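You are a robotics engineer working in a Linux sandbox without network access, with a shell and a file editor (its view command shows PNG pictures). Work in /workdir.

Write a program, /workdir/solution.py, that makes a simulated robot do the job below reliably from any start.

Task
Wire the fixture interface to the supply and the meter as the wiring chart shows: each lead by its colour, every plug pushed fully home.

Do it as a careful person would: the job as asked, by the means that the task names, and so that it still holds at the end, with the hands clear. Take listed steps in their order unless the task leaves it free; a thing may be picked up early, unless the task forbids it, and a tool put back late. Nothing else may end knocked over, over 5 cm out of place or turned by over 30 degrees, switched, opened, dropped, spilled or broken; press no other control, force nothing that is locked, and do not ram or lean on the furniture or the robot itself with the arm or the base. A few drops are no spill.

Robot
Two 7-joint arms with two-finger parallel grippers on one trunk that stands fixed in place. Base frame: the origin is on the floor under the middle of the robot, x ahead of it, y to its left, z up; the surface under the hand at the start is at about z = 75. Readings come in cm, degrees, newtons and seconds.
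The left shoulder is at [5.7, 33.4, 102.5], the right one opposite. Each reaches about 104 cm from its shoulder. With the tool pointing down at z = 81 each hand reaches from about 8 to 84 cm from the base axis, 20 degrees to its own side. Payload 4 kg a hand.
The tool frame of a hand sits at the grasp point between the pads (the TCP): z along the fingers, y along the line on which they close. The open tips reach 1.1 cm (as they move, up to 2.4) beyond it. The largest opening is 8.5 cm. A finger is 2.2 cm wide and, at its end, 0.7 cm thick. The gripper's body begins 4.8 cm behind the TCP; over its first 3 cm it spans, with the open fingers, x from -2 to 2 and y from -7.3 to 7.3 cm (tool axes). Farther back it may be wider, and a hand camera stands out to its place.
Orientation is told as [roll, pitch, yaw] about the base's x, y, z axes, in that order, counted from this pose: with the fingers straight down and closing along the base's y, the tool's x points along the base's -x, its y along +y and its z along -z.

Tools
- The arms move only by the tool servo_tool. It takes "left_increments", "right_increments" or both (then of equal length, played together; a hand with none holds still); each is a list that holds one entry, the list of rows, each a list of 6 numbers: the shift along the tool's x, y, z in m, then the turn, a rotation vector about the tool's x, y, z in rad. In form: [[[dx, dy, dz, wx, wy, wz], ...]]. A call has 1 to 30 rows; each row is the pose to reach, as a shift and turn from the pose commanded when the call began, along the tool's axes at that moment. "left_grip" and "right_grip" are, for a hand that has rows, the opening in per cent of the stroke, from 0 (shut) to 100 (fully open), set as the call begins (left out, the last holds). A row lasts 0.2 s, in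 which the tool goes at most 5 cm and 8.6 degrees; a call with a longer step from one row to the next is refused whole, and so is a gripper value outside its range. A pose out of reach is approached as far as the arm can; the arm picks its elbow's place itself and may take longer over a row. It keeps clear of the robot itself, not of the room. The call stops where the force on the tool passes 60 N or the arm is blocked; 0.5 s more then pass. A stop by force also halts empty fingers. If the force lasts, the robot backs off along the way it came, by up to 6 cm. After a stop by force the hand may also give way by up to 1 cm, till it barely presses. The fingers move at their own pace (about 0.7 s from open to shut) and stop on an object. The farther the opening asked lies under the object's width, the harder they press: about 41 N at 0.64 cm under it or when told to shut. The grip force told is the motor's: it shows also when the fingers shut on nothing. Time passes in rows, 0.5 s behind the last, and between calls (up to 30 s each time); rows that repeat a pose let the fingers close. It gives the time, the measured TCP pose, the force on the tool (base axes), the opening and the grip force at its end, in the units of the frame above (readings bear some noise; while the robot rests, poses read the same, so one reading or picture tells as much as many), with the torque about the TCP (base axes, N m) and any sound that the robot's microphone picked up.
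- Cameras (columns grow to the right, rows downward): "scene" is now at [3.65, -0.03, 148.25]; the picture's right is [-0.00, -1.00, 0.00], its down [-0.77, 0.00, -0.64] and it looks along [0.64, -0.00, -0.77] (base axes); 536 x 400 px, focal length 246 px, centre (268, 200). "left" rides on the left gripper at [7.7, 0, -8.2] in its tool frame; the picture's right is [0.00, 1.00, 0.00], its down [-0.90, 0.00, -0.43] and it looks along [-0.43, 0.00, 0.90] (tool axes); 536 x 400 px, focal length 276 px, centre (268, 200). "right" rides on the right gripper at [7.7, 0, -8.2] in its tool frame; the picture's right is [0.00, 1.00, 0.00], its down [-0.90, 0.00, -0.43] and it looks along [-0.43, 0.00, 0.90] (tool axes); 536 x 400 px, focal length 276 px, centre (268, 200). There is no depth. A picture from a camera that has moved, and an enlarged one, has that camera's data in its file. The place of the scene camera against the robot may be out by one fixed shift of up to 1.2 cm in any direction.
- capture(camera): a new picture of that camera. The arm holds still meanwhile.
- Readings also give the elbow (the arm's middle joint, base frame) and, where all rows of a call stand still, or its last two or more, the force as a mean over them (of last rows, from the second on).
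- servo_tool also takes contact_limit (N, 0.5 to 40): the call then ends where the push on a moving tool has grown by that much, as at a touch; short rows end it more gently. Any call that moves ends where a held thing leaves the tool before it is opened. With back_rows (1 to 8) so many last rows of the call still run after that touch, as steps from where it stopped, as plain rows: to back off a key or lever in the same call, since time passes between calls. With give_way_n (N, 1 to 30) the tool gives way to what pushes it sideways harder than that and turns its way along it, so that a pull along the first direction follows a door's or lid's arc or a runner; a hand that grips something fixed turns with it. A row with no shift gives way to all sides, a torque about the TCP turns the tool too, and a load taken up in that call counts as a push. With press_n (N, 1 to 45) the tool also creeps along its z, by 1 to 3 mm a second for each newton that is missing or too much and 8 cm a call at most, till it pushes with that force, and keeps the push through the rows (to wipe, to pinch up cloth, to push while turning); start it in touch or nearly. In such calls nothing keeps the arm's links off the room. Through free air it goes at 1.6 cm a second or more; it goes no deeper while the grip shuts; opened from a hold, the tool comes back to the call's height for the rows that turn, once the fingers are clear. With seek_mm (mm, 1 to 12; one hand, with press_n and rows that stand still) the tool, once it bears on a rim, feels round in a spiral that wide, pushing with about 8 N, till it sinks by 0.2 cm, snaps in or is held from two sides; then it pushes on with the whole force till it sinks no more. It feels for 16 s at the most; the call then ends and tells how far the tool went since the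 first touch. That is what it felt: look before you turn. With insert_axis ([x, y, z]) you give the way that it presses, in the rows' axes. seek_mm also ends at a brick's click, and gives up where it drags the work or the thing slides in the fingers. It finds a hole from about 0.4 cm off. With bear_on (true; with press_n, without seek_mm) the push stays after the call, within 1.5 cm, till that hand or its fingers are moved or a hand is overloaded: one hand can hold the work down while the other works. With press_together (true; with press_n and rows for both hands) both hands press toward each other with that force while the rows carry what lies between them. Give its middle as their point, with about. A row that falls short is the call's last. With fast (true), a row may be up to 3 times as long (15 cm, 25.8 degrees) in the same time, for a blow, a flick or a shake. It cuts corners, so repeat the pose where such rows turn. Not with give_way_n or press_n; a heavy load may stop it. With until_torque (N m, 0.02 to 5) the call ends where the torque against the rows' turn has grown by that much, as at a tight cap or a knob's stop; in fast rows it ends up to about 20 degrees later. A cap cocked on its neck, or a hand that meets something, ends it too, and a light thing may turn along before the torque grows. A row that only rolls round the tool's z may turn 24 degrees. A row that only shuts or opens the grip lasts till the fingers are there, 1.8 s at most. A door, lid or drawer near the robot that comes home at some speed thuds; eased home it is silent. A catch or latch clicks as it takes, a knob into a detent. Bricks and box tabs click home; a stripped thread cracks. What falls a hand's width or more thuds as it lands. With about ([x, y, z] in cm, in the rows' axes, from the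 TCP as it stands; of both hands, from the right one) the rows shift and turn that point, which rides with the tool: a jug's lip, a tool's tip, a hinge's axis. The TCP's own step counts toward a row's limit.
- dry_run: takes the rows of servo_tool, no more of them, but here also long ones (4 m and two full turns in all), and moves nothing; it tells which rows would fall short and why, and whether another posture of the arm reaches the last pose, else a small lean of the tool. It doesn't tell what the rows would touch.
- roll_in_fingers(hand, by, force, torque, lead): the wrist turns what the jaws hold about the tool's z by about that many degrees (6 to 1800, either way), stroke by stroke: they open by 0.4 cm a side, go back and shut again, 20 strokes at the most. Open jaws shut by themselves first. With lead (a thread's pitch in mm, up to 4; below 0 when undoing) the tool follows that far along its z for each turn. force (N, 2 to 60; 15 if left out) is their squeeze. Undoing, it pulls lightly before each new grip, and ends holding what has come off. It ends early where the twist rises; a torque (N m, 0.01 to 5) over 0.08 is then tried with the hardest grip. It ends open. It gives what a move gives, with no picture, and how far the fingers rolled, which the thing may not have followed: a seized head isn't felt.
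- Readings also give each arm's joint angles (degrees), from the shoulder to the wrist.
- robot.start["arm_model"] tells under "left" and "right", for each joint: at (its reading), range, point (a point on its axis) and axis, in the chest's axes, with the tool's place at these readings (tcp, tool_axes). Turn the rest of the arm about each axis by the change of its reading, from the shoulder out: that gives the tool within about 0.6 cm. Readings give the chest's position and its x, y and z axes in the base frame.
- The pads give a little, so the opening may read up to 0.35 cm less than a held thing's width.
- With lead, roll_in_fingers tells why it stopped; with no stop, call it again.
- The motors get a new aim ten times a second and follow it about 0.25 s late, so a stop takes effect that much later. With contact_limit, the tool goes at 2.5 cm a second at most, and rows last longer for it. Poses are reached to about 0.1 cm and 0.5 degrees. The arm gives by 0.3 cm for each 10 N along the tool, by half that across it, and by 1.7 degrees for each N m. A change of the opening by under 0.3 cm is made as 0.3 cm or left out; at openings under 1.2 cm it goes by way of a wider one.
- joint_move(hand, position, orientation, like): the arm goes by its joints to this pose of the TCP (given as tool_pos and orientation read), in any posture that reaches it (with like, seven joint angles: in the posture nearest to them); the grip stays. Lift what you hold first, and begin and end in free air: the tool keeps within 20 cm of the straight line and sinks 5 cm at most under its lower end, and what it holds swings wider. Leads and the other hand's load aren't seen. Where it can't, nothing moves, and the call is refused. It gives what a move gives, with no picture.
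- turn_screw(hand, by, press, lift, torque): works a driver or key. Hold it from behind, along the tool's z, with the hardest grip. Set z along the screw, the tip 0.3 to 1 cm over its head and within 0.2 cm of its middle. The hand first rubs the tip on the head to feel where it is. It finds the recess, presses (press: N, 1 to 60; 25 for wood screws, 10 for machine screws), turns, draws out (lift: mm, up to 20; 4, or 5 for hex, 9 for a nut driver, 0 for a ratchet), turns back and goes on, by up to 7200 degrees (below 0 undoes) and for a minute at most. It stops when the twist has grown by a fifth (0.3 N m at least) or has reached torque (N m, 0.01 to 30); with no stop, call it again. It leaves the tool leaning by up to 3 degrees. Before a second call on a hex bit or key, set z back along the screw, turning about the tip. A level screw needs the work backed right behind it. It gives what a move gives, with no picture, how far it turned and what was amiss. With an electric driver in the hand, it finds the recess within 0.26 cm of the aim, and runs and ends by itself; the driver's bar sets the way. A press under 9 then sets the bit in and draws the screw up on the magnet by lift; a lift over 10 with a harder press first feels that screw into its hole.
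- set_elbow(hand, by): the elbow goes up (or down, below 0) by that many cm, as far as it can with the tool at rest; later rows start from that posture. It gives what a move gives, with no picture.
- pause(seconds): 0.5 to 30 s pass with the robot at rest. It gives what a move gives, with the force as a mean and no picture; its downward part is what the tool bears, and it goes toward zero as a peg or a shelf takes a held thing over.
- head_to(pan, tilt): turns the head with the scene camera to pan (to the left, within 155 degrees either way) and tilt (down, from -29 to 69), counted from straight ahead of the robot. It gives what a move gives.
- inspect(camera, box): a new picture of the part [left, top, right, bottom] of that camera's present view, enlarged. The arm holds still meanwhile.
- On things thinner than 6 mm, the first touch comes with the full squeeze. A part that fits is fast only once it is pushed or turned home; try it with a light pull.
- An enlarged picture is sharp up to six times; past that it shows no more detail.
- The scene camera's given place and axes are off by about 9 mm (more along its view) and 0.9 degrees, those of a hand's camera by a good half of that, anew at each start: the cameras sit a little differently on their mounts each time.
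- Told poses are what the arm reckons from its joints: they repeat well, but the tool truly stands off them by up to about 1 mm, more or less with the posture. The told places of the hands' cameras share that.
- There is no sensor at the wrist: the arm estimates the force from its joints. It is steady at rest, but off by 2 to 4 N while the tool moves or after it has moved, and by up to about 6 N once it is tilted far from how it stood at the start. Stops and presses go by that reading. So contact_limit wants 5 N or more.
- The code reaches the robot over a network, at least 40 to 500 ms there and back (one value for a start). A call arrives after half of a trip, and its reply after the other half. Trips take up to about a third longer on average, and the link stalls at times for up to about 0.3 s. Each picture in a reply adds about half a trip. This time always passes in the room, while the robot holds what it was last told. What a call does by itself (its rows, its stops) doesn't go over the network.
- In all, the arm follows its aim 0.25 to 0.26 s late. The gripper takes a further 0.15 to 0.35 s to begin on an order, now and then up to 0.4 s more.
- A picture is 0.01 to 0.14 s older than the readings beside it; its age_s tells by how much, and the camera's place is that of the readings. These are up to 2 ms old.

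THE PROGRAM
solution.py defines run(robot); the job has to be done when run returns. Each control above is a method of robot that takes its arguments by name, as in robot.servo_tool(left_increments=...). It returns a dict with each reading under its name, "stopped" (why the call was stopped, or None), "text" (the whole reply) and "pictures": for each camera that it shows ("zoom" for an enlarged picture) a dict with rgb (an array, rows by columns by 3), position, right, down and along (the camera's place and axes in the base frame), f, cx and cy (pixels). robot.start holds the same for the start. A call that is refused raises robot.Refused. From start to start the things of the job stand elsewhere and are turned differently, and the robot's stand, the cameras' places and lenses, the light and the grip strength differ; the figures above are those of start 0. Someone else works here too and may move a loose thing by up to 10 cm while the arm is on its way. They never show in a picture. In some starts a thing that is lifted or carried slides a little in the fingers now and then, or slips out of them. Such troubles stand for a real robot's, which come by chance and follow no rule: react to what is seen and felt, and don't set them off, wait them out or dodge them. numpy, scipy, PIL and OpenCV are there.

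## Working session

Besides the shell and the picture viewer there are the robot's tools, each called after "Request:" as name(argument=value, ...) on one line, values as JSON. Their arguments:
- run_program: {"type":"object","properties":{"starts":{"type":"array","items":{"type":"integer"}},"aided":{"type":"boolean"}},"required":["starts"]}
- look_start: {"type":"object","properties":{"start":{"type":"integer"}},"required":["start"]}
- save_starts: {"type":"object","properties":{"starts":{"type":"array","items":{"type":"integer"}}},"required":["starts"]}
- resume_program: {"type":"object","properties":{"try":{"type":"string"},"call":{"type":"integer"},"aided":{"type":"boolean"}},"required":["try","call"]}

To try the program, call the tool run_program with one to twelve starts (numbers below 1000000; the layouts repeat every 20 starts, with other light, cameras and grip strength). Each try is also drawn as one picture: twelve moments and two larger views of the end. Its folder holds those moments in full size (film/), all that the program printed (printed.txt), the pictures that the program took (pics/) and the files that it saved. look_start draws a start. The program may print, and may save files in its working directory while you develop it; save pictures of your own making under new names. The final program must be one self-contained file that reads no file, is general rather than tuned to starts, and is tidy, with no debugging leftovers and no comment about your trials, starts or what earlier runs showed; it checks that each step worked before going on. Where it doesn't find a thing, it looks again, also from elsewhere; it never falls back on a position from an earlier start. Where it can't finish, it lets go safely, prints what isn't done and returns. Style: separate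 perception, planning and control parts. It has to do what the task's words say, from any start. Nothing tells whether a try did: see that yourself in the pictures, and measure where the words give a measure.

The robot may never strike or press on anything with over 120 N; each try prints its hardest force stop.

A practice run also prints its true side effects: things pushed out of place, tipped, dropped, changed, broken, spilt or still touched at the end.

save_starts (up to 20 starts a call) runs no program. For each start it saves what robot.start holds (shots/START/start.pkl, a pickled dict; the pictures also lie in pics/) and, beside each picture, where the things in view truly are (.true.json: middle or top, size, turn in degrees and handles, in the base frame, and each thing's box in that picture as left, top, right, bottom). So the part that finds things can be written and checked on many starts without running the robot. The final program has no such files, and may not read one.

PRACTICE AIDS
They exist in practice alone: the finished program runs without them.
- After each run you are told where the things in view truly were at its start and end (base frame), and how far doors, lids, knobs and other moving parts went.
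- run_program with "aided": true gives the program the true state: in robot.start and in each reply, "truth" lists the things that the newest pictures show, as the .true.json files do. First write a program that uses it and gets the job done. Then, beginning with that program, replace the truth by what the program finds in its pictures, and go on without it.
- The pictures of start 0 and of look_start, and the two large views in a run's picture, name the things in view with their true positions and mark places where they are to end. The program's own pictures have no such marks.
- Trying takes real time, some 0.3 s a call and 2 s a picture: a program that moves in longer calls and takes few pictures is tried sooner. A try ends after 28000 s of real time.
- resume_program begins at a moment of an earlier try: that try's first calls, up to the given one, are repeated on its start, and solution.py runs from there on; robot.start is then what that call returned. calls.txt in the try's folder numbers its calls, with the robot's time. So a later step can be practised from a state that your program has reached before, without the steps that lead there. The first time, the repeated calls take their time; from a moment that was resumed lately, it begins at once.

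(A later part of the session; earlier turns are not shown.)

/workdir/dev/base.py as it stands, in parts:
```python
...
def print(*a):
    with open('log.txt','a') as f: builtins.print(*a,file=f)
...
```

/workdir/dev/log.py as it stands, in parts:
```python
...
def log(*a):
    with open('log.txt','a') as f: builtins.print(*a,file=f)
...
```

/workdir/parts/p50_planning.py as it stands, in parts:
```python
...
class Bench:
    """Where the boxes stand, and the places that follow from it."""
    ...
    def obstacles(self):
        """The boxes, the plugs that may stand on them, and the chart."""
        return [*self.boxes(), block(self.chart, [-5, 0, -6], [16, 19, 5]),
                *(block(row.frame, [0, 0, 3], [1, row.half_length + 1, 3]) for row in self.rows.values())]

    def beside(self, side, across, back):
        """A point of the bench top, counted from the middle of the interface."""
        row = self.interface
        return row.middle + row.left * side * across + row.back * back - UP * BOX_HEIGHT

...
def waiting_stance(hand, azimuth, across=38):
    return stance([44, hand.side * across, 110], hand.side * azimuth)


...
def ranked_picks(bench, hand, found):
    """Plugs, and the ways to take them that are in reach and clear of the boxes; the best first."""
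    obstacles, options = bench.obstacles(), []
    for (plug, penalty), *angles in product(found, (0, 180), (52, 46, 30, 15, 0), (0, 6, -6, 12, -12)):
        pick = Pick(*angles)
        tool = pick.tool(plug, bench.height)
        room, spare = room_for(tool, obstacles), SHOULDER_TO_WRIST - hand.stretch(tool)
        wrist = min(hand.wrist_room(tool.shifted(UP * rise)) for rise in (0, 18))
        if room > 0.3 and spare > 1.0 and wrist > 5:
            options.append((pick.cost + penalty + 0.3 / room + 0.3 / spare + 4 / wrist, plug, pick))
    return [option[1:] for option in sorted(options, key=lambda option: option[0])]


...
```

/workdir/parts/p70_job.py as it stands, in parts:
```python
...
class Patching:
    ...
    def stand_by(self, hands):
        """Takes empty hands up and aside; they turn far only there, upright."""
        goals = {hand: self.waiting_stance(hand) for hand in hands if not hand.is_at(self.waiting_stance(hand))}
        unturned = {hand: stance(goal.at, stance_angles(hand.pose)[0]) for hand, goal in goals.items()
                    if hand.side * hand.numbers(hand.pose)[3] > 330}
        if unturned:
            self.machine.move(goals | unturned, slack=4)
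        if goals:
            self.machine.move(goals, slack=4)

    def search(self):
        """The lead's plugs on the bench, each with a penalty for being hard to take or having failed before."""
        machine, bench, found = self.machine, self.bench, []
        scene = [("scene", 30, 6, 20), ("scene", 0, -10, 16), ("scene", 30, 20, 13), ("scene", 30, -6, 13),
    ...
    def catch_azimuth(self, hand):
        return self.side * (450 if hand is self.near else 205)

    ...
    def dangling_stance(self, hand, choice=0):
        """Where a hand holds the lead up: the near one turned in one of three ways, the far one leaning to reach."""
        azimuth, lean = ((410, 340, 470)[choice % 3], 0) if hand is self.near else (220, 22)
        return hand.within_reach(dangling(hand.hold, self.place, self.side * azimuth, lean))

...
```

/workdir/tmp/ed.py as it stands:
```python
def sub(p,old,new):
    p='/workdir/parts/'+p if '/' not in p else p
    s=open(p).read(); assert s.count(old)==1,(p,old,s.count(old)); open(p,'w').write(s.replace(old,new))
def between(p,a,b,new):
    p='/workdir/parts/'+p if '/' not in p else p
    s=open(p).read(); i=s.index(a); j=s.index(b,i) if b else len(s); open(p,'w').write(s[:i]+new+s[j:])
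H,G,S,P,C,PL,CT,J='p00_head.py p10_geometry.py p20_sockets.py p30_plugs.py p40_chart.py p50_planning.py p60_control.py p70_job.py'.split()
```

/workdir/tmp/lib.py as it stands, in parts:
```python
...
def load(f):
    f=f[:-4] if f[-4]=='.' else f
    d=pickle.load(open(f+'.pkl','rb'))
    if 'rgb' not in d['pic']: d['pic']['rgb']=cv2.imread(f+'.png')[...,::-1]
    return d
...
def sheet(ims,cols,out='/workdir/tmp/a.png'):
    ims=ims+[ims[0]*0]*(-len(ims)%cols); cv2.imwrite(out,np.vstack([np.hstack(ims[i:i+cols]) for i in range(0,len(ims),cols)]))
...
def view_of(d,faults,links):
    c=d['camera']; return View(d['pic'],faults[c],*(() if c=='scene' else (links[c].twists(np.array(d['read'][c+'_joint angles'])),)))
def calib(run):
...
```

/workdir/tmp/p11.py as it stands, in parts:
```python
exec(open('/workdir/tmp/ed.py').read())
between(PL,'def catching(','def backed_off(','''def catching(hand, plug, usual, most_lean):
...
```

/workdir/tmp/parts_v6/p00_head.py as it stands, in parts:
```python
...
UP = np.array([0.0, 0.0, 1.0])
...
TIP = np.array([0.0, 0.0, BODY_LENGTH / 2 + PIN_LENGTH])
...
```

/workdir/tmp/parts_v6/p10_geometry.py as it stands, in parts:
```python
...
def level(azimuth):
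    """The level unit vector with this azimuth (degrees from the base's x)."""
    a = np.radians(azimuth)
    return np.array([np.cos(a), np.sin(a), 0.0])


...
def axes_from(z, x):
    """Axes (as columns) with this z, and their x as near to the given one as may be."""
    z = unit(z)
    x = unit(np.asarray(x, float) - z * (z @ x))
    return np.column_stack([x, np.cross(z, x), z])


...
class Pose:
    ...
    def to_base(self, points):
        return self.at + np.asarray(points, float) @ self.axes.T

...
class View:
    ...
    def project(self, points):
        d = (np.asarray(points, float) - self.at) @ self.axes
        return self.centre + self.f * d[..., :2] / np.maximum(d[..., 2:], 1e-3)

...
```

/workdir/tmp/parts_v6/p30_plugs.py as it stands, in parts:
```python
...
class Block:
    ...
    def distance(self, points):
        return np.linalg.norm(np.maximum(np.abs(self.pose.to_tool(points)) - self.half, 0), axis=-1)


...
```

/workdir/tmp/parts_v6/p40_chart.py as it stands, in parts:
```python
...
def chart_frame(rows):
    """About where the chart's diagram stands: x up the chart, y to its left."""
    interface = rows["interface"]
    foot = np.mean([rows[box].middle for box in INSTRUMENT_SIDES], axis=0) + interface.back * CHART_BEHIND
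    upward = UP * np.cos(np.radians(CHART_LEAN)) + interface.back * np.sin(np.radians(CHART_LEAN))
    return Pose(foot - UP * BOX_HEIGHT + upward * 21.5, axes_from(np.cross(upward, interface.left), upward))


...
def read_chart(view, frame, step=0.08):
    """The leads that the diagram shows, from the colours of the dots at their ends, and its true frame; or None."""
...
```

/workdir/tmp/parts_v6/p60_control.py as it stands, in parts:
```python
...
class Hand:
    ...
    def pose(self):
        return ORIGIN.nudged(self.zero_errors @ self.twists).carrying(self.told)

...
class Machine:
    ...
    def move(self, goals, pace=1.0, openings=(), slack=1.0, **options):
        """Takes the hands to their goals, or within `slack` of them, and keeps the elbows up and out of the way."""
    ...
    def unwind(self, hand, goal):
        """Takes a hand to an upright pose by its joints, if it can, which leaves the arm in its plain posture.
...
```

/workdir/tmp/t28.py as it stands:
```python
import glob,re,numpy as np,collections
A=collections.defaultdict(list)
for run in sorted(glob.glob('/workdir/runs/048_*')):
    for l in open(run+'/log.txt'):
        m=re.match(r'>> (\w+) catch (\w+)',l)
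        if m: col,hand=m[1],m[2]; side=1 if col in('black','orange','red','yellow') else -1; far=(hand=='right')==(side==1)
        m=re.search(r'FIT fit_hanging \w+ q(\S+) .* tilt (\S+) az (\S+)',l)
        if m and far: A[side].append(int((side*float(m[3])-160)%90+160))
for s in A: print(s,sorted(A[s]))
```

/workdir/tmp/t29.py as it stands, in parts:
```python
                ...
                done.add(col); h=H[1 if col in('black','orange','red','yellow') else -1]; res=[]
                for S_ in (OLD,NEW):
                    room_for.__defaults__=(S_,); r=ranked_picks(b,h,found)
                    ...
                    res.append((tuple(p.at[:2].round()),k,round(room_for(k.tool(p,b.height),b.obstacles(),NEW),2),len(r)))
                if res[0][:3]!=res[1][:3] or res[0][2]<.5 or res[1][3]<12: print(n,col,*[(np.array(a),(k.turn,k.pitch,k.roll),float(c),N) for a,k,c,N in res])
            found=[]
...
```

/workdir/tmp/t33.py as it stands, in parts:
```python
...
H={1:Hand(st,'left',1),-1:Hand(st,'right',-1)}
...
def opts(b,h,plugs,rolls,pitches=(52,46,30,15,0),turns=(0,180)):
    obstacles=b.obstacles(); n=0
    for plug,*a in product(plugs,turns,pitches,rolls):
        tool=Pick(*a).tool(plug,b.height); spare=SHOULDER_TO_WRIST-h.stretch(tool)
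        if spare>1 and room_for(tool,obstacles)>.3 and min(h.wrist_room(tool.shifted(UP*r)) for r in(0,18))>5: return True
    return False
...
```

```bash
cd /workdir && cat > tmp/t34.py <<'E'
exec(open('/workdir/tmp/lib.py').read()); import re
ims=[]
for run,pat in(('048_start79','*white_search_scene'),('048_start66','*white_search_scene'),('048_start62','*orange_search_scene'),('048_start70','*orange_search_scene')):
    run='/workdir/runs/'+run
    rows,F,links=calib(run); f=sorted(glob.glob(run+'/0[0-9][0-9]__scene.pkl'))[-1]
    r=read_chart(view_of(load(f),F,links),chart_frame(rows)); b=Bench(rows,r[1])
    v=view_of(load(sorted(glob.glob(run+'/'+pat+'.pkl'))[0]),F,links); im=v.rgb.astype(np.uint8)[...,::-1].copy()
    B=b.obstacles()[3]
    for c in product((1,-1),repeat=3):
        for k in range(3):
            d=list(c); d[k]*=-1; p,q=v.project(B.pose.to_base(np.array([c,d])*B.half)).astype(int); cv2.line(im,tuple(map(int,p)),tuple(map(int,q)),(0,0,255) if c[2]==d[2]==1 else (255,0,0),1)
    ims.append(im)
sheet(ims,2)
E
python tmp/t34.py
```

```text
(no output)
```

View /workdir/tmp/a.png

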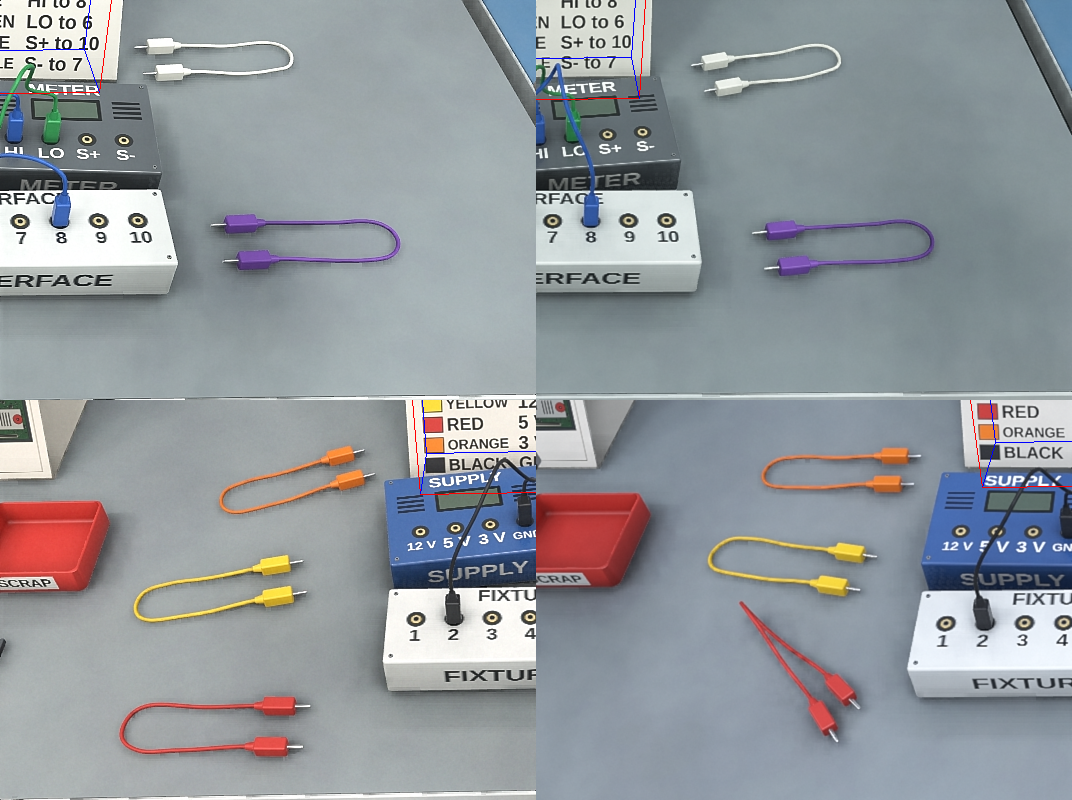

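```bash
cd /workdir && cat > tmp/e1.py <<'E'
exec(open('/workdir/tmp/ed.py').read())
sub(PL,'(52, 46, 30, 15, 0), (0, 6, -6, 12, -12)):','(52, 46, 30, 15, 0), range(-18, 19, 6)):')
sub(J,'450 if hand is self.near else 205','450 if hand is self.near else 195')
sub(J,'(410, 340, 470)[choice % 3]','(378, 450, 330)[choice % 3]')
sub(J,'''        if goals:
            self.machine.move(goals, slack=4)
''','''        if goals:
            self.machine.move(goals, slack=4)
        for hand in hands:
            if hand.flipped:
                self.machine.unwind(hand, self.waiting_stance(hand))
''')
E
python tmp/e1.py; cat > tmp/t35.py <<'E'
exec(open('/workdir/tmp/t33.py').read().split('rng=')[0])
rng=np.random.default_rng(0); R=[]
for k in range(600):
    b=B[k%6]; side=rng.choice([1,-1]); back,across,a=rng.uniform(20,25.5),rng.uniform(20,30),rng.normal(0,14)
    az=-side*90+a; p=b.beside(side,across,back)+UP*.65; d=level(az+90); d*=np.sign(d[0])
    plugs=[Pose(p+d*s,axes_from(level(az),UP)) for s in(0,4.2)]; h=H[side]
    if min(o.distance(q.to_base(TIP)) for q in plugs for o in b.obstacles()[:4])<1.5: continue
    R.append((side,back,across,a*side,p[0],p[1],opts(b,h,plugs,(0,6,-6,12,-12)),opts(b,h,plugs,range(-18,19,6))))
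R=np.array(R,float); print(len(R),'ok',R[:,6:].mean(0)); print(R[R[:,-1]==0].round()[:20,:6].tolist())
E
python tmp/t35.py; sed -i 's/for S_ in (OLD,NEW):/for S_ in (NEW,NEW):/; s/^OLD=.*/NEW=FINGER_SHAPE+PALM_SHAPE/; /^NEW=np.vstack/d; s/or res\[1\]\[3\]<12/or res[1][1].roll or res[1][1].pitch<46/' tmp/t29.py; python tmp/t29.py | cut -c1-70
```

```text
390 ok [0.96 1.  ]
[]
18 orange (array([70., 29.]), (0, 46, 12), 11.5, 88) (array([70., 29.]
19 white (array([ 83., -29.]), (0, 15, -12), 0.72, 8) (array([ 83., -2
3 green (array([ 47., -33.]), (0, 46, 6), 8.0, 89) (array([ 47., -33.]
5 green (array([ 38., -35.]), (0, 46, 6), 9.84, 84) (array([ 38., -35.
6 orange (array([76., 29.]), (0, 46, 12), 2.51, 21) (array([76., 29.])
6 white (array([ 81., -20.]), (0, 15, -12), 3.89, 14) (array([ 81., -2
7 orange (array([77., 17.]), (0, 46, 6), 7.13, 34) (array([77., 17.]),
12 red (array([47., 23.]), (0, 46, -6), 9.78, 95) (array([47., 23.]), 
13 red (array([45., 20.]), (0, 46, -6), 6.22, 71) (array([45., 20.]), 
13 green (array([ 42., -31.]), (0, 52, 6), 6.9, 77) (array([ 42., -31.
14 red (array([42., 26.]), (0, 52, -12), 8.1, 81) (array([42., 26.]), 
14 green (array([ 37., -17.]), (0, 46, 6), 3.2, 53) (array([ 37., -17.
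15 green (array([ 34., -19.]), (0, 52, -6), 6.07, 67) (array([ 34., -1
16 red (array([38., 30.]), (0, 46, -6), 7.05, 71) (array([38., 30.]), 
16 green (array([ 35., -20.]), (0, 46, -12), 6.43, 68) (array([ 35., -
17 white (array([ 68., -39.]), (0, 0, 0), 4.99, 86) (array([ 68., -39.
1 purple (array([ 42., -14.]), (0, 52, 0), 0.31, 57) (array([ 42., -14
10 orange (array([76., 29.]), (0, 52, 6), 5.92, 39) (array([76., 29.])
[0, 1, 2, 3, 4, 5, 6, 7, 8, 9, 10, 12, 13, 14, 15, 16, 17, 18, 19]
```

```bash
cd /workdir && sed -i 's|pick.cost + penalty + 0.3 / room|pick.cost + penalty + 0.6 / room|' parts/p50_planning.py && dev/build.sh dev/log.py dev/trace.py && cp solution.py tmp/sol_049.py
```

```text
1825 solution.py
```

Request:
run_program(starts=[67,71,72,73,74,75,76,78,81,88,90,99])

```text
start 67: the program ran to its end; ended at 919 s after 449 calls; force stops 0; side effects: none; picture: runs/049_start67/film.png
truly, at the start (base frame, cm): yellow patch lead middle [68.8, 26.7, 75.3]; yellow patch plug middle [66.2, 18.2, 75.6], turned 176.0 degrees; yellow patch plug middle [70.4, 17.9, 75.6], turned 176.0 degrees; red patch lead middle [56.0, 24.6, 75.3]; red patch plug middle [50.7, 17.5, 75.6], turned 156.0 degrees; red patch plug middle [54.5, 15.8, 75.6], turned 159.0 degrees; orange patch lead middle [80.0, 25.2, 75.3]; orange patch plug middle [76.8, 16.9, 75.6], turned 173.0 degrees; orange patch plug middle [81.0, 16.4, 75.6], turned 173.0 degrees; black patch lead middle [61.0, 20.0, 75.3]; black patch plug middle [59.1, 11.3, 75.6], turned -179.0 degrees; black patch plug middle [63.3, 11.4, 75.6], turned -179.0 degrees; blue patch lead middle [71.8, -46.1, 75.3]; blue patch plug middle [67.8, -38.0, 75.6], turned 12.0 degrees; blue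 patch plug middle [71.9, -37.1, 75.6], turned 12.0 degrees; green patch lead middle [49.3, -33.5, 75.3]
truly, at the end (base frame, cm): yellow patch lead middle [66.6, -1.7, 87.2]; yellow patch plug middle [70.1, 4.9, 80.9], turned -2.0 degrees; yellow patch plug middle [59.5, -2.5, 80.9], turned 90.0 degrees; red patch lead middle [64.3, 2.4, 88.7]; red patch plug middle [59.5, 4.3, 80.9], turned 90.0 degrees; red patch plug middle [70.0, 1.5, 80.9], turned -3.0 degrees; orange patch lead middle [66.7, -8.4, 87.2]; orange patch plug middle [69.9, -1.9, 80.9], turned -2.0 degrees; orange patch plug middle [59.5, -9.3, 80.9], turned 90.0 degrees; black patch lead middle [63.5, -6.1, 85.5]; black patch plug middle [69.8, -5.3, 80.9], turned -3.0 degrees; black patch plug middle [59.5, 0.9, 80.9], turned 89.0 degrees; blue patch lead middle [64.0, -14.2, 88.1]; blue patch plug middle [69.8, -14.0, 80.9], turned 177.0 degrees; blue patch plug middle [59.5, -19.5, 80.9], turned 91.0 degrees; green patch lead middle [66.1, -12.1, 87.8]
All leads are in and home.

start 71: the program ran to its end; ended at 1026 s after 451 calls; force stops 0; side effects: none; picture: runs/049_start71/film.png
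truly, at the start (base frame, cm): yellow patch lead middle [52.2, 29.3, 75.3]; yellow patch plug middle [50.8, 20.5, 75.6], turned -175.0 degrees; yellow patch plug middle [55.0, 20.8, 75.6], turned -175.0 degrees; red patch lead middle [35.6, 27.5, 75.3]; red patch plug middle [32.8, 19.1, 75.6], turned 175.0 degrees; red patch plug middle [37.0, 18.7, 75.6], turned 175.0 degrees; orange patch lead middle [60.8, 28.4, 75.3]; orange patch plug middle [60.9, 19.4, 75.6], turned -165.0 degrees; orange patch plug middle [64.9, 20.5, 75.6], turned -165.0 degrees; black patch lead middle [45.4, 27.4, 75.3]; black patch plug middle [41.5, 19.4, 75.6], turned 167.0 degrees; black patch plug middle [45.6, 18.5, 75.6], turned 167.0 degrees; blue patch lead middle [55.5, -42.0, 75.3]; blue patch plug middle [52.9, -33.4, 75.6], turned 3.0 degrees; blue patch plug middle [57.1, -33.2, 75.6], turned 3.0 degrees; green patch lead middle [32.0, -35.3, 75.3]
truly, at the end (base frame, cm): yellow patch lead middle [49.5, 5.8, 88.7]; yellow patch plug middle [44.5, 2.5, 80.9], turned 90.0 degrees; yellow patch plug middle [55.1, 9.9, 80.9], turned -5.0 degrees; red patch lead middle [49.7, 8.3, 88.4]; red patch plug middle [44.5, 9.3, 80.9], turned 91.0 degrees; red patch plug middle [54.8, 6.5, 80.9], turned -6.0 degrees; orange patch lead middle [51.3, -3.4, 87.4]; orange patch plug middle [54.5, 3.1, 80.9], turned -5.0 degrees; orange patch plug middle [44.5, -4.3, 80.9], turned 89.0 degrees; black patch lead middle [49.3, 2.7, 88.7]; black patch plug middle [44.5, 5.9, 80.9], turned 90.0 degrees; black patch plug middle [54.2, -0.3, 80.9], turned -6.0 degrees; blue patch lead middle [49.2, -12.0, 88.7]; blue patch plug middle [44.5, -14.5, 80.9], turned 90.0 degrees; blue patch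 plug middle [54.8, -11.2, 80.9], turned -173.0 degrees; green patch lead middle [49.5, -10.7, 88.8]
All leads are in and home.

start 72: the program ran to its end; ended at 917 s after 444 calls; force stops 0; side effects: none; picture: runs/049_start72/film.png
truly, at the start (base frame, cm): yellow patch lead middle [62.6, 28.8, 75.3]; yellow patch plug middle [62.0, 19.9, 75.6], turned -170.0 degrees; yellow patch plug middle [66.1, 20.6, 75.6], turned -170.0 degrees; red patch lead middle [41.8, 29.5, 75.3]; red patch plug middle [43.5, 20.8, 75.6], turned -156.0 degrees; red patch plug middle [47.3, 22.5, 75.6], turned -156.0 degrees; orange patch lead middle [72.7, 27.8, 75.3]; orange patch plug middle [70.7, 19.1, 75.6], turned -179.0 degrees; orange patch plug middle [74.9, 19.2, 75.6], turned -179.0 degrees; black patch lead middle [54.3, 25.8, 75.3]; black patch plug middle [53.9, 16.9, 75.6], turned -169.0 degrees; black patch plug middle [58.0, 17.7, 75.6], turned -169.0 degrees; blue patch lead middle [62.9, -38.7, 75.3]; blue patch plug middle [61.5, -29.9, 75.6], turned -5.0 degrees; blue patch plug middle [65.7, -30.2, 75.6], turned -5.0 degrees; green patch lead middle [46.1, -36.1, 75.3]
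truly, at the end (base frame, cm): yellow patch lead middle [61.9, 3.3, 87.2]; yellow patch plug middle [66.0, 9.8, 80.9], turned -8.0 degrees; yellow patch plug middle [54.5, 2.5, 80.9], turned 89.0 degrees; red patch lead middle [59.7, 7.7, 88.7]; red patch plug middle [54.5, 9.3, 80.9], turned 90.0 degrees; red patch plug middle [65.6, 6.5, 80.9], turned -9.0 degrees; orange patch lead middle [61.7, -3.6, 87.0]; orange patch plug middle [65.2, 3.1, 80.9], turned -8.0 degrees; orange patch plug middle [54.5, -4.3, 80.9], turned 89.0 degrees; black patch lead middle [59.3, 2.5, 88.6]; black patch plug middle [54.5, 5.9, 80.9], turned 91.0 degrees; black patch plug middle [64.8, -0.3, 80.9], turned -8.0 degrees; blue patch lead middle [60.2, -12.4, 88.6]; blue patch plug middle [54.5, -14.5, 80.9], turned 90.0 degrees; blue patch plug middle [65.9, -11.3, 80.9], turned -180.0 degrees; green patch lead middle [61.9, -8.3, 87.2]
All leads are in and home.

start 73: the program ran to its end; ended at 1006 s after 450 calls; force stops 0; side effects: none; picture: runs/049_start73/film.png
truly, at the start (base frame, cm): yellow patch lead middle [59.6, 31.3, 75.3]; yellow patch plug middle [56.4, 23.0, 75.6], turned 173.0 degrees; yellow patch plug middle [60.6, 22.5, 75.6], turned 173.0 degrees; red patch lead middle [40.2, 27.0, 75.3]; red patch plug middle [40.8, 18.1, 75.6], turned -162.0 degrees; red patch plug middle [44.8, 19.4, 75.6], turned -162.0 degrees; orange patch lead middle [72.3, 29.8, 75.3]; orange patch plug middle [67.6, 22.2, 75.6], turned 162.0 degrees; orange patch plug middle [71.6, 20.9, 75.6], turned 162.0 degrees; black patch lead middle [50.3, 25.2, 75.3]; black patch plug middle [48.7, 16.4, 75.6], turned -177.0 degrees; black patch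 plug middle [52.9, 16.6, 75.6], turned -177.0 degrees; blue patch lead middle [58.3, -39.9, 75.3]; blue patch plug middle [56.2, -31.2, 75.6], turned 0.0 degrees; blue patch plug middle [60.4, -31.2, 75.6], turned 0.0 degrees; green patch lead middle [37.2, -38.8, 75.3]
truly, at the end (base frame, cm): yellow patch lead middle [57.3, 2.3, 86.9]; yellow patch plug middle [61.9, 8.3, 80.9], turned -1.0 degrees; yellow patch plug middle [49.5, 2.5, 80.9], turned 89.0 degrees; red patch lead middle [55.6, 7.1, 88.4]; red patch plug middle [49.5, 9.3, 80.9], turned 90.0 degrees; red patch plug middle [61.9, 4.9, 80.9], turned -2.0 degrees; orange patch lead middle [57.2, -4.5, 86.9]; orange patch plug middle [61.9, 1.5, 80.9], turned -1.0 degrees; orange patch plug middle [49.5, -4.3, 80.9], turned 89.0 degrees; black patch lead middle [55.8, 1.9, 88.1]; black patch plug middle [49.5, 5.9, 80.9], turned 90.0 degrees; black patch plug middle [61.8, -1.9, 80.9], turned -1.0 degrees; blue patch lead middle [54.7, -12.4, 88.7]; blue patch plug middle [49.5, -14.5, 80.9], turned 90.0 degrees; blue patch plug middle [60.5, -11.3, 80.9], turned -174.0 degrees; green patch lead middle [55.0, -10.7, 88.7]
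All leads are in and home.

start 74: the program ran to its end; ended at 1004 s after 526 calls; force stops 0; side effects: none; picture: runs/049_start74/film.png
truly, at the start (base frame, cm): yellow patch lead middle [62.1, 36.1, 75.3]; yellow patch plug middle [58.1, 28.1, 75.6], turned 167.0 degrees; yellow patch plug middle [62.1, 27.2, 75.6], turned 167.0 degrees; red patch lead middle [36.5, 32.3, 75.3]; red patch plug middle [38.5, 23.6, 75.6], turned -153.0 degrees; red patch plug middle [42.3, 25.5, 75.6], turned -153.0 degrees; orange patch lead middle [69.5, 35.7, 75.3]; orange patch plug middle [66.0, 27.5, 75.6], turned 171.0 degrees; orange patch plug middle [70.1, 26.8, 75.6], turned 171.0 degrees; black patch lead middle [53.1, 35.4, 75.3]; black patch plug middle [49.1, 27.4, 75.6], turned 167.0 degrees; black patch plug middle [53.2, 26.5, 75.6], turned 167.0 degrees; blue patch lead middle [59.7, -37.1, 75.3]; blue patch plug middle [56.0, -28.9, 75.6], turned 10.0 degrees; blue patch plug middle [60.1, -28.2, 75.6], turned 10.0 degrees; green patch lead middle [39.2, -25.8, 75.3]
truly, at the end (base frame, cm): yellow patch lead middle [55.3, 10.1, 88.5]; yellow patch plug middle [49.5, 7.5, 80.9], turned 91.0 degrees; yellow patch plug middle [61.8, 13.3, 80.9], turned -2.0 degrees; red patch lead middle [56.2, 15.5, 85.0]; red patch plug middle [49.5, 14.3, 80.9], turned 90.0 degrees; red patch plug middle [61.7, 9.9, 80.9], turned -91.0 degrees; orange patch lead middle [57.4, 0.0, 85.5]; orange patch plug middle [61.7, 6.5, 80.9], turned -1.0 degrees; orange patch plug middle [49.5, 0.7, 80.9], turned 89.0 degrees; black patch lead middle [54.3, 3.5, 85.5]; black patch plug middle [61.6, 3.1, 80.9], turned -2.0 degrees; black patch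 plug middle [49.5, 10.9, 80.9], turned 90.0 degrees; blue patch lead middle [53.9, -3.6, 86.1]; blue patch plug middle [59.0, -6.2, 80.9], turned -177.0 degrees; blue patch plug middle [49.5, -9.5, 80.9], turned 90.0 degrees; green patch lead middle [56.1, -3.3, 87.6]
white lead: the pin didn't find its socket
All leads are in and home.

start 75: the program ran to its end; ended at 1030 s after 478 calls; force stops 0; side effects: none; picture: runs/049_start75/film.png
truly, at the start (base frame, cm): yellow patch lead middle [56.5, 37.5, 75.3]; yellow patch plug middle [51.8, 29.9, 75.6], turned 162.0 degrees; yellow patch plug middle [55.8, 28.6, 75.6], turned 162.0 degrees; red patch lead middle [37.4, 31.1, 75.3]; red patch plug middle [32.9, 23.4, 75.6], turned 163.0 degrees; red patch plug middle [36.9, 22.2, 75.6], turned 163.0 degrees; orange patch lead middle [65.8, 40.5, 75.3]; orange patch plug middle [63.2, 32.0, 75.6], turned 177.0 degrees; orange patch plug middle [67.4, 31.8, 75.6], turned 177.0 degrees; black patch lead middle [43.3, 37.5, 75.3]; black patch plug middle [41.6, 28.7, 75.6], turned -177.0 degrees; black patch plug middle [45.8, 28.9, 75.6], turned -177.0 degrees; blue patch lead middle [56.8, -33.3, 75.3]; blue patch plug middle [52.7, -25.4, 75.6], turned 14.0 degrees; blue patch plug middle [56.7, -24.4, 75.6], turned 14.0 degrees; green patch lead middle [33.2, -27.5, 75.3]
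truly, at the end (base frame, cm): yellow patch lead middle [51.9, 13.8, 87.5]; yellow patch plug middle [56.3, 20.2, 80.9], turned -7.0 degrees; yellow patch plug middle [44.5, 12.5, 80.9], turned 90.0 degrees; red patch lead middle [49.9, 14.9, 87.8]; red patch plug middle [55.9, 16.8, 80.9], turned -8.0 degrees; red patch plug middle [44.5, 19.3, 80.9], turned 89.0 degrees; orange patch lead middle [49.8, 9.1, 88.6]; orange patch plug middle [44.5, 5.7, 80.9], turned 91.0 degrees; orange patch plug middle [55.5, 13.4, 80.9], turned -8.0 degrees; black patch lead middle [50.3, 13.5, 88.3]; black patch plug middle [44.5, 15.9, 80.9], turned 90.0 degrees; black patch plug middle [55.1, 10.1, 80.9], turned -8.0 degrees; blue patch lead middle [49.1, -2.3, 88.8]; blue patch plug middle [44.5, -4.5, 80.9], turned 90.0 degrees; blue patch plug middle [54.3, -1.3, 80.9], turned -179.0 degrees; green patch lead middle [47.3, -4.2, 85.7]
All leads are in and home.

start 76: the program ran to its end; ended at 878 s after 498 calls; force stops 0; side effects: none; picture: runs/049_start76/film.png
truly, at the start (base frame, cm): yellow patch lead middle [55.7, 36.3, 75.3]; yellow patch plug middle [53.6, 27.6, 75.6], turned -180.0 degrees; yellow patch plug middle [57.8, 27.6, 75.6], turned -180.0 degrees; red patch lead middle [33.7, 37.2, 75.3]; red patch plug middle [34.0, 28.3, 75.6], turned -164.0 degrees; red patch plug middle [38.1, 29.4, 75.6], turned -164.0 degrees; orange patch lead middle [65.2, 38.0, 75.3]; orange patch plug middle [63.8, 29.2, 75.6], turned -175.0 degrees; orange patch plug middle [68.0, 29.5, 75.6], turned -175.0 degrees; black patch lead middle [47.3, 36.0, 75.3]; black patch plug middle [44.0, 27.7, 75.6], turned 171.0 degrees; black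 patch plug middle [48.1, 27.0, 75.6], turned 171.0 degrees; blue patch lead middle [55.2, -29.0, 75.3]; blue patch plug middle [51.3, -20.9, 75.6], turned 12.0 degrees; blue patch plug middle [55.4, -20.1, 75.6], turned 12.0 degrees; green patch lead middle [34.2, -28.7, 75.3]
truly, at the end (base frame, cm): yellow patch lead middle [51.8, 12.8, 87.2]; yellow patch plug middle [55.7, 19.1, 80.9], turned 4.0 degrees; yellow patch plug middle [44.5, 12.5, 80.9], turned 90.0 degrees; red patch lead middle [50.0, 17.3, 88.6]; red patch plug middle [44.5, 19.3, 80.9], turned 90.0 degrees; red patch plug middle [56.0, 15.7, 80.9], turned 4.0 degrees; orange patch lead middle [50.3, 8.4, 88.5]; orange patch plug middle [44.5, 5.7, 80.9], turned 90.0 degrees; orange patch plug middle [56.3, 12.4, 80.9], turned 4.0 degrees; black patch lead middle [50.5, 12.1, 88.2]; black patch plug middle [44.5, 15.9, 80.9], turned 90.0 degrees; black patch plug middle [56.5, 9.0, 80.9], turned 4.0 degrees; blue patch lead middle [49.5, 1.3, 85.8]; blue patch plug middle [55.0, -1.3, 80.9], turned 177.0 degrees; blue patch plug middle [44.5, -4.5, 80.9], turned 91.0 degrees; green patch lead middle [47.6, -4.0, 85.8]
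All leads are in and home.

start 78: the program ran to its end; ended at 1073 s after 482 calls; force stops 0; side effects: none; picture: runs/049_start78/film.png
truly, at the start (base frame, cm): yellow patch lead middle [63.9, 30.1, 75.3]; yellow patch plug middle [60.9, 21.7, 75.6], turned 174.0 degrees; yellow patch plug middle [65.0, 21.3, 75.6], turned 174.0 degrees; red patch lead middle [44.2, 32.3, 75.3]; red patch plug middle [44.8, 23.4, 75.6], turned -162.0 degrees; red patch plug middle [48.8, 24.6, 75.6], turned -162.0 degrees; orange patch lead middle [75.0, 36.2, 75.3]; orange patch plug middle [69.8, 28.9, 75.6], turned 159.0 degrees; orange patch plug middle [73.8, 27.4, 75.6], turned 159.0 degrees; black patch lead middle [55.5, 31.6, 75.3]; black patch plug middle [53.5, 22.9, 75.6], turned -180.0 degrees; black patch plug middle [57.7, 22.9, 75.6], turned 180.0 degrees; blue patch lead middle [64.0, -37.4, 75.4]; blue patch plug middle [62.6, -28.8, 75.6], turned -4.0 degrees; blue patch plug middle [66.3, -28.6, 75.6], turned -2.0 degrees; green patch lead middle [43.2, -35.6, 75.3]
truly, at the end (base frame, cm): yellow patch lead middle [62.0, 7.2, 87.1]; yellow patch plug middle [66.5, 13.1, 80.9], turned -1.0 degrees; yellow patch plug middle [54.5, 7.5, 80.9], turned 90.0 degrees; red patch lead middle [60.4, 11.9, 88.5]; red patch plug middle [54.5, 14.3, 80.9], turned 90.0 degrees; red patch plug middle [66.5, 9.7, 80.9], turned -1.0 degrees; orange patch lead middle [62.5, 0.0, 85.5]; orange patch plug middle [66.5, 6.3, 80.9], turned 0.0 degrees; orange patch plug middle [54.5, 0.7, 80.9], turned 89.0 degrees; black patch lead middle [59.3, 3.4, 85.2]; black patch plug middle [66.5, 2.9, 80.9], turned -1.0 degrees; black patch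 plug middle [54.5, 10.9, 80.9], turned 89.0 degrees; blue patch lead middle [58.9, -7.0, 88.7]; blue patch plug middle [54.5, -9.5, 80.9], turned 89.0 degrees; blue patch plug middle [64.4, -6.9, 80.9], turned 180.0 degrees; green patch lead middle [59.2, -5.8, 88.8]
All leads are in and home.

start 81: the program ran to its end; ended at 850 s after 456 calls; force stops 0; side effects: none; picture: runs/049_start81/film.png
truly, at the start (base frame, cm): yellow patch lead middle [62.7, 39.6, 75.3]; yellow patch plug middle [57.3, 32.4, 75.6], turned 156.0 degrees; yellow patch plug middle [61.1, 30.8, 75.6], turned 160.0 degrees; red patch lead middle [41.6, 40.3, 75.3]; red patch plug middle [39.0, 31.8, 75.6], turned 177.0 degrees; red patch plug middle [43.2, 31.5, 75.6], turned 177.0 degrees; orange patch lead middle [68.7, 39.1, 75.4]; orange patch plug middle [67.6, 30.2, 75.6], turned -175.0 degrees; orange patch plug middle [71.7, 30.7, 75.6], turned -172.0 degrees; black patch lead middle [49.9, 36.8, 75.3]; black patch plug middle [48.4, 28.0, 75.6], turned -177.0 degrees; black patch plug middle [52.6, 28.2, 75.6], turned -177.0 degrees; blue patch lead middle [58.3, -31.5, 75.3]; blue patch plug middle [58.1, -22.6, 75.6], turned -12.0 degrees; blue patch plug middle [62.2, -23.5, 75.6], turned -12.0 degrees; green patch lead middle [40.8, -32.9, 75.3]
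truly, at the end (base frame, cm): yellow patch lead middle [54.4, 14.7, 88.8]; yellow patch plug middle [49.5, 12.5, 80.9], turned 90.0 degrees; yellow patch plug middle [59.6, 18.6, 80.9], turned 3.0 degrees; red patch lead middle [54.3, 16.8, 88.6]; red patch plug middle [49.5, 19.3, 80.9], turned 90.0 degrees; red patch plug middle [59.7, 15.2, 80.9], turned 2.0 degrees; orange patch lead middle [54.5, 8.0, 88.8]; orange patch plug middle [49.5, 5.7, 80.9], turned 90.0 degrees; orange patch plug middle [59.9, 11.8, 80.9], turned 2.0 degrees; black patch lead middle [54.7, 11.8, 88.4]; black patch plug middle [49.5, 15.9, 80.9], turned 90.0 degrees; black patch plug middle [60.1, 8.4, 80.9], turned 2.0 degrees; blue patch lead middle [54.8, -2.2, 88.6]; blue patch plug middle [49.5, -4.5, 80.9], turned 89.0 degrees; blue patch plug middle [60.8, -1.2, 80.9], turned -174.0 degrees; green patch lead middle [55.1, -0.6, 88.7]
All leads are in and home.

start 88: the program ran to its end; ended at 854 s after 454 calls; force stops 0; side effects: none; picture: runs/049_start88/film.png
truly, at the start (base frame, cm): yellow patch lead middle [71.3, 31.2, 75.3]; yellow patch plug middle [67.6, 23.1, 75.6], turned 169.0 degrees; yellow patch plug middle [71.7, 22.3, 75.6], turned 169.0 degrees; red patch lead middle [50.1, 22.9, 75.3]; red patch plug middle [47.1, 14.5, 75.6], turned 174.0 degrees; red patch plug middle [51.2, 14.0, 75.6], turned 174.0 degrees; orange patch lead middle [77.4, 32.8, 75.3]; orange patch plug middle [75.1, 24.2, 75.6], turned 179.0 degrees; orange patch plug middle [79.3, 24.1, 75.6], turned 179.0 degrees; black patch lead middle [62.9, 34.8, 75.3]; black patch plug middle [57.4, 27.8, 75.6], turned 155.0 degrees; black patch plug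 middle [61.2, 26.0, 75.6], turned 155.0 degrees; blue patch lead middle [67.7, -33.3, 75.3]; blue patch plug middle [66.1, -24.5, 75.6], turned -3.0 degrees; blue patch plug middle [70.3, -24.7, 75.6], turned -3.0 degrees; green patch lead middle [52.7, -36.8, 75.3]
truly, at the end (base frame, cm): yellow patch lead middle [66.6, 8.1, 87.5]; yellow patch plug middle [70.5, 14.3, 80.9], turned -5.0 degrees; yellow patch plug middle [59.5, 7.5, 80.9], turned 89.0 degrees; red patch lead middle [64.5, 8.5, 86.1]; red patch plug middle [70.2, 10.9, 80.9], turned -5.0 degrees; red patch plug middle [59.5, 14.3, 80.9], turned 90.0 degrees; orange patch lead middle [64.6, 3.4, 88.8]; orange patch plug middle [59.5, 0.7, 80.9], turned 90.0 degrees; orange patch plug middle [70.0, 7.5, 80.9], turned -6.0 degrees; black patch lead middle [63.4, 3.7, 85.5]; black patch plug middle [69.8, 4.1, 80.9], turned -5.0 degrees; black patch plug middle [59.5, 10.9, 80.9], turned 89.0 degrees; blue patch lead middle [65.5, -7.6, 88.1]; blue patch plug middle [59.5, -9.5, 80.9], turned 91.0 degrees; blue patch plug middle [71.1, -5.2, 80.9], turned 176.0 degrees; green patch lead middle [64.9, -5.0, 88.7]
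All leads are in and home.

start 90: the program ran to its end; ended at 887 s after 468 calls; force stops 0; side effects: none; picture: runs/049_start90/film.png
truly, at the start (base frame, cm): yellow patch lead middle [65.9, 39.6, 75.3]; yellow patch plug middle [62.1, 31.5, 75.6], turned 169.0 degrees; yellow patch plug middle [66.2, 30.7, 75.6], turned 169.0 degrees; red patch lead middle [51.3, 35.8, 75.4]; red patch plug middle [45.0, 29.3, 75.6], turned 149.0 degrees; red patch plug middle [48.7, 27.4, 75.6], turned 149.0 degrees; orange patch lead middle [77.9, 37.3, 75.3]; orange patch plug middle [75.6, 28.7, 75.6], turned 179.0 degrees; orange patch plug middle [79.8, 28.6, 75.6], turned 179.0 degrees; black patch lead middle [56.1, 39.2, 75.3]; black patch plug middle [53.3, 30.7, 75.7], turned 173.0 degrees; black patch plug middle [57.4, 30.3, 75.6], turned 174.0 degrees; blue patch lead middle [60.4, -33.5, 75.4]; blue patch plug middle [61.3, -24.5, 75.7], turned -19.0 degrees; blue patch plug middle [65.3, -25.9, 75.6], turned -20.0 degrees; green patch lead middle [44.8, -26.4, 75.3]
truly, at the end (base frame, cm): yellow patch lead middle [61.6, 13.0, 87.3]; yellow patch plug middle [65.2, 19.4, 80.9], turned -2.0 degrees; yellow patch plug middle [54.5, 12.5, 80.9], turned 89.0 degrees; red patch lead middle [60.3, 14.4, 87.5]; red patch plug middle [65.1, 16.0, 80.9], turned 89.0 degrees; red patch plug middle [54.5, 19.3, 80.9], turned -1.0 degrees; orange patch lead middle [61.6, 6.2, 87.2]; orange patch plug middle [65.1, 12.6, 80.9], turned -3.0 degrees; orange patch plug middle [54.5, 5.7, 80.9], turned 90.0 degrees; black patch lead middle [59.4, 11.9, 88.5]; black patch plug middle [54.5, 15.9, 80.9], turned 89.0 degrees; black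 patch plug middle [65.0, 9.2, 80.9], turned -2.0 degrees; blue patch lead middle [59.4, -1.9, 88.7]; blue patch plug middle [54.5, -4.5, 80.9], turned 89.0 degrees; blue patch plug middle [65.1, -0.3, 80.9], turned -174.0 degrees; green patch lead middle [59.8, 0.4, 88.7]
All leads are in and home.

start 99: the program ran to its end; ended at 888 s after 492 calls; force stops 0; side effects: none; picture: runs/049_start99/film.png
truly, at the start (base frame, cm): yellow patch lead middle [64.8, 28.2, 75.4]; yellow patch plug middle [67.0, 19.7, 75.6], turned -150.0 degrees; yellow patch plug middle [70.8, 21.4, 75.6], turned -151.0 degrees; red patch lead middle [53.5, 27.6, 75.3]; red patch plug middle [48.7, 20.1, 75.6], turned 161.0 degrees; red patch plug middle [52.7, 18.7, 75.6], turned 161.0 degrees; orange patch lead middle [74.4, 31.0, 75.3]; orange patch plug middle [76.7, 22.4, 75.6], turned -151.0 degrees; orange patch plug middle [80.4, 24.4, 75.6], turned -151.0 degrees; black patch lead middle [59.0, 31.1, 75.3]; black patch plug middle [58.4, 21.7, 75.6], turned -174.0 degrees; black patch plug middle [61.8, 23.4, 75.7], turned -179.0 degrees; blue patch lead middle [71.4, -38.8, 75.3]; blue patch plug middle [68.2, -30.5, 75.6], turned 7.0 degrees; blue patch plug middle [72.4, -29.9, 75.6], turned 7.0 degrees; green patch lead middle [47.7, -39.7, 75.3]
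truly, at the end (base frame, cm): yellow patch lead middle [67.0, 2.2, 87.1]; yellow patch plug middle [71.5, 8.1, 80.9], turned -1.0 degrees; yellow patch plug middle [59.5, 2.5, 80.9], turned 90.0 degrees; red patch lead middle [64.9, 3.1, 85.8]; red patch plug middle [71.5, 4.7, 80.9], turned 0.0 degrees; red patch plug middle [59.5, 9.3, 80.9], turned 89.0 degrees; orange patch lead middle [65.3, -2.1, 88.6]; orange patch plug middle [59.5, -4.3, 80.9], turned 90.0 degrees; orange patch plug middle [71.5, 1.3, 80.9], turned -1.0 degrees; black patch lead middle [64.2, -1.6, 85.4]; black patch plug middle [71.5, -2.1, 80.9], turned -1.0 degrees; black patch plug middle [59.5, 5.9, 80.9], turned 89.0 degrees; blue patch lead middle [64.3, -8.7, 85.8]; blue patch plug middle [69.7, -11.4, 80.9], turned 178.0 degrees; blue patch plug middle [59.5, -14.5, 80.9], turned 91.0 degrees; green patch lead middle [64.3, -10.5, 88.7]
All leads are in and home.
```

```bash
cd /workdir; cat > dev/stops.sh <<'E'
cd /workdir; for r in runs/$1_*; do grep -E "^[0-9]+ (servo|joint|set_e)" $r/log.txt | grep -v press_n | grep -E "stopped in" | sed -E 's/(left|right) joints allow[^|]*\|?//g; s/ J\[[^]]*\]//g; s/: the force.*//; s/ t [0-9.]+ r[0-9]+//' | sed "s/^/${r#*start} /" | cut -c1-230; done
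E
chmod +x dev/stops.sh; python dev/sum.py runs/049_* | sed -E 's/ [lr]3[3-9] [lr](3[3-9]|4[0-4]) P P//g; s/ [lr]4[0-4] [lr](3[3-9]|4[0-4]) P P//g'; dev/stops.sh 049; sed -i 's/048_/049_/' tmp/t28.py; python tmp/t28.py
```

```text
== 049_start67 | bla | ora pick('0', '46', '6') | red | yel | blu pick('0', '52', '-6') | gre | whi pick('0', '46', '0') | pur  FINAL done 8 not home []  grip 43 elbows 16 short 2 t ('918.2', '783')
== 049_start71 | bla | ora | red pick('0', '52', '-6') | yel | blu | gre pick('0', '46', '-12') r45 l37 P P | whi | pur pick('0', '52', '6')  FINAL done 8 not home []  grip 41 elbows 12 short 0 t ('1023.2', '836')
== 049_start72 | bla | ora | red pick('0', '46', '-6') | yel | blu | gre | whi | pur  FINAL done 8 not home []  grip 33 elbows 14 short 1 t ('915.5', '752')
== 049_start73 | bla | ora | red pick('0', '46', '-6') l45 r37 P P | yel | blu | gre pick('0', '52', '6') | whi | pur  FINAL done 8 not home []  grip 41 elbows 11 short 0 t ('1004.0', '834')
== 049_start74 | bla | ora | red pick('0', '46', '12') l39! LET_HANGl | yel | blu | gre pick('0', '46', '6') r45 l38 P P | whi r38 l45q.74 P(0.70)NOSNAP <the pin didn't find its socket> REGROUP r37 l39! LET_HANGl r37 l38 P(0.36) P(0.33) | pur  FINAL done 8 not home []  grip 33 elbows 11 short 0 t ('1003.3', '953')
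== 049_start75 | bla | ora | red pick('0', '52', '-6') | yel | blu | gre pick('0', '52', '-6') r42! LET_HANGr | whi r41 l38q.73 P P | pur  FINAL done 8 not home []  grip 42 elbows 12 short 2 t ('1029.5', '850')
== 049_start76 | bla | ora | red pick('0', '46', '-6') | yel | blu | gre pick('0', '46', '-12') r44! LET_HANGr | whi | pur  FINAL done 8 not home []  grip 28 elbows 11 short 0 t ('877.9', '794')
== 049_start78 | bla | ora pick('0', '46', '12') l45! LET_HANGl | red pick('0', '46', '0')NOSNAP z0.4q.67 ROCKT | yel | blu | gre pick('0', '46', '0') r46 l38 P P | whiNOSNAP z0.53q.72 ROCKT | pur r30 l38 P P  FINAL done 8 not home []  grip 33 elbows 13 short 0 t ('1071.2', '888')
== 049_start81 | bla | ora | red | yel | blu | gre | whi | pur pick('0', '52', '6') r38 l53 P P  FINAL done 8 not home []  grip 42 elbows 15 short 1 t ('850.0', '726')
== 049_start88 | bla | ora pick('0', '46', '6') | red | yel | blu | gre | whi pick('0', '52', '-6') | pur  FINAL done 8 not home []  grip 41 elbows 14 short 0 t ('853.8', '733')
== 049_start90 | bla | ora | red l36! LET_HANGl | yel | blu | gre | whi r39 l38q.75 P P | pur z0.16q.73  FINAL done 8 not home []  grip 32 elbows 12 short 0 t ('886.8', '767')
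== 049_start99 | bla | ora | red | yel | blu | gre | whi pick('0', '15', '-12') LET_HANGr | pur  FINAL done 8 not home []  grip 44 elbows 12 short 0 t ('887.5', '783')
90 151 servo {'contact_limit': 12} L [48.77,30.16,78.57] [-0.4,52.3,36.0] F[-2.3,0.8,2.7] w2.56/0  stopped in row 6 (left hand)
1 [165, 173, 174, 174, 174, 174, 174, 174, 174, 175, 175, 175, 175, 175, 175, 175, 175, 176, 178, 179, 180, 180, 181, 184, 208, 214, 214, 215, 216, 216, 216, 216, 216, 216, 217, 217, 217, 217, 217, 218, 218, 218, 218, 218, 218, 219, 220, 227]
-1 [173, 175, 175, 175, 176, 176, 176, 176, 176, 177, 177, 178, 178, 178, 178, 179, 180, 189, 190, 205, 213, 213, 214, 214, 214, 214, 215, 215, 215, 215, 215, 215, 216, 216, 216, 217, 217, 217, 217, 217, 217, 218, 218, 218, 218, 218, 218, 220, 221]
```

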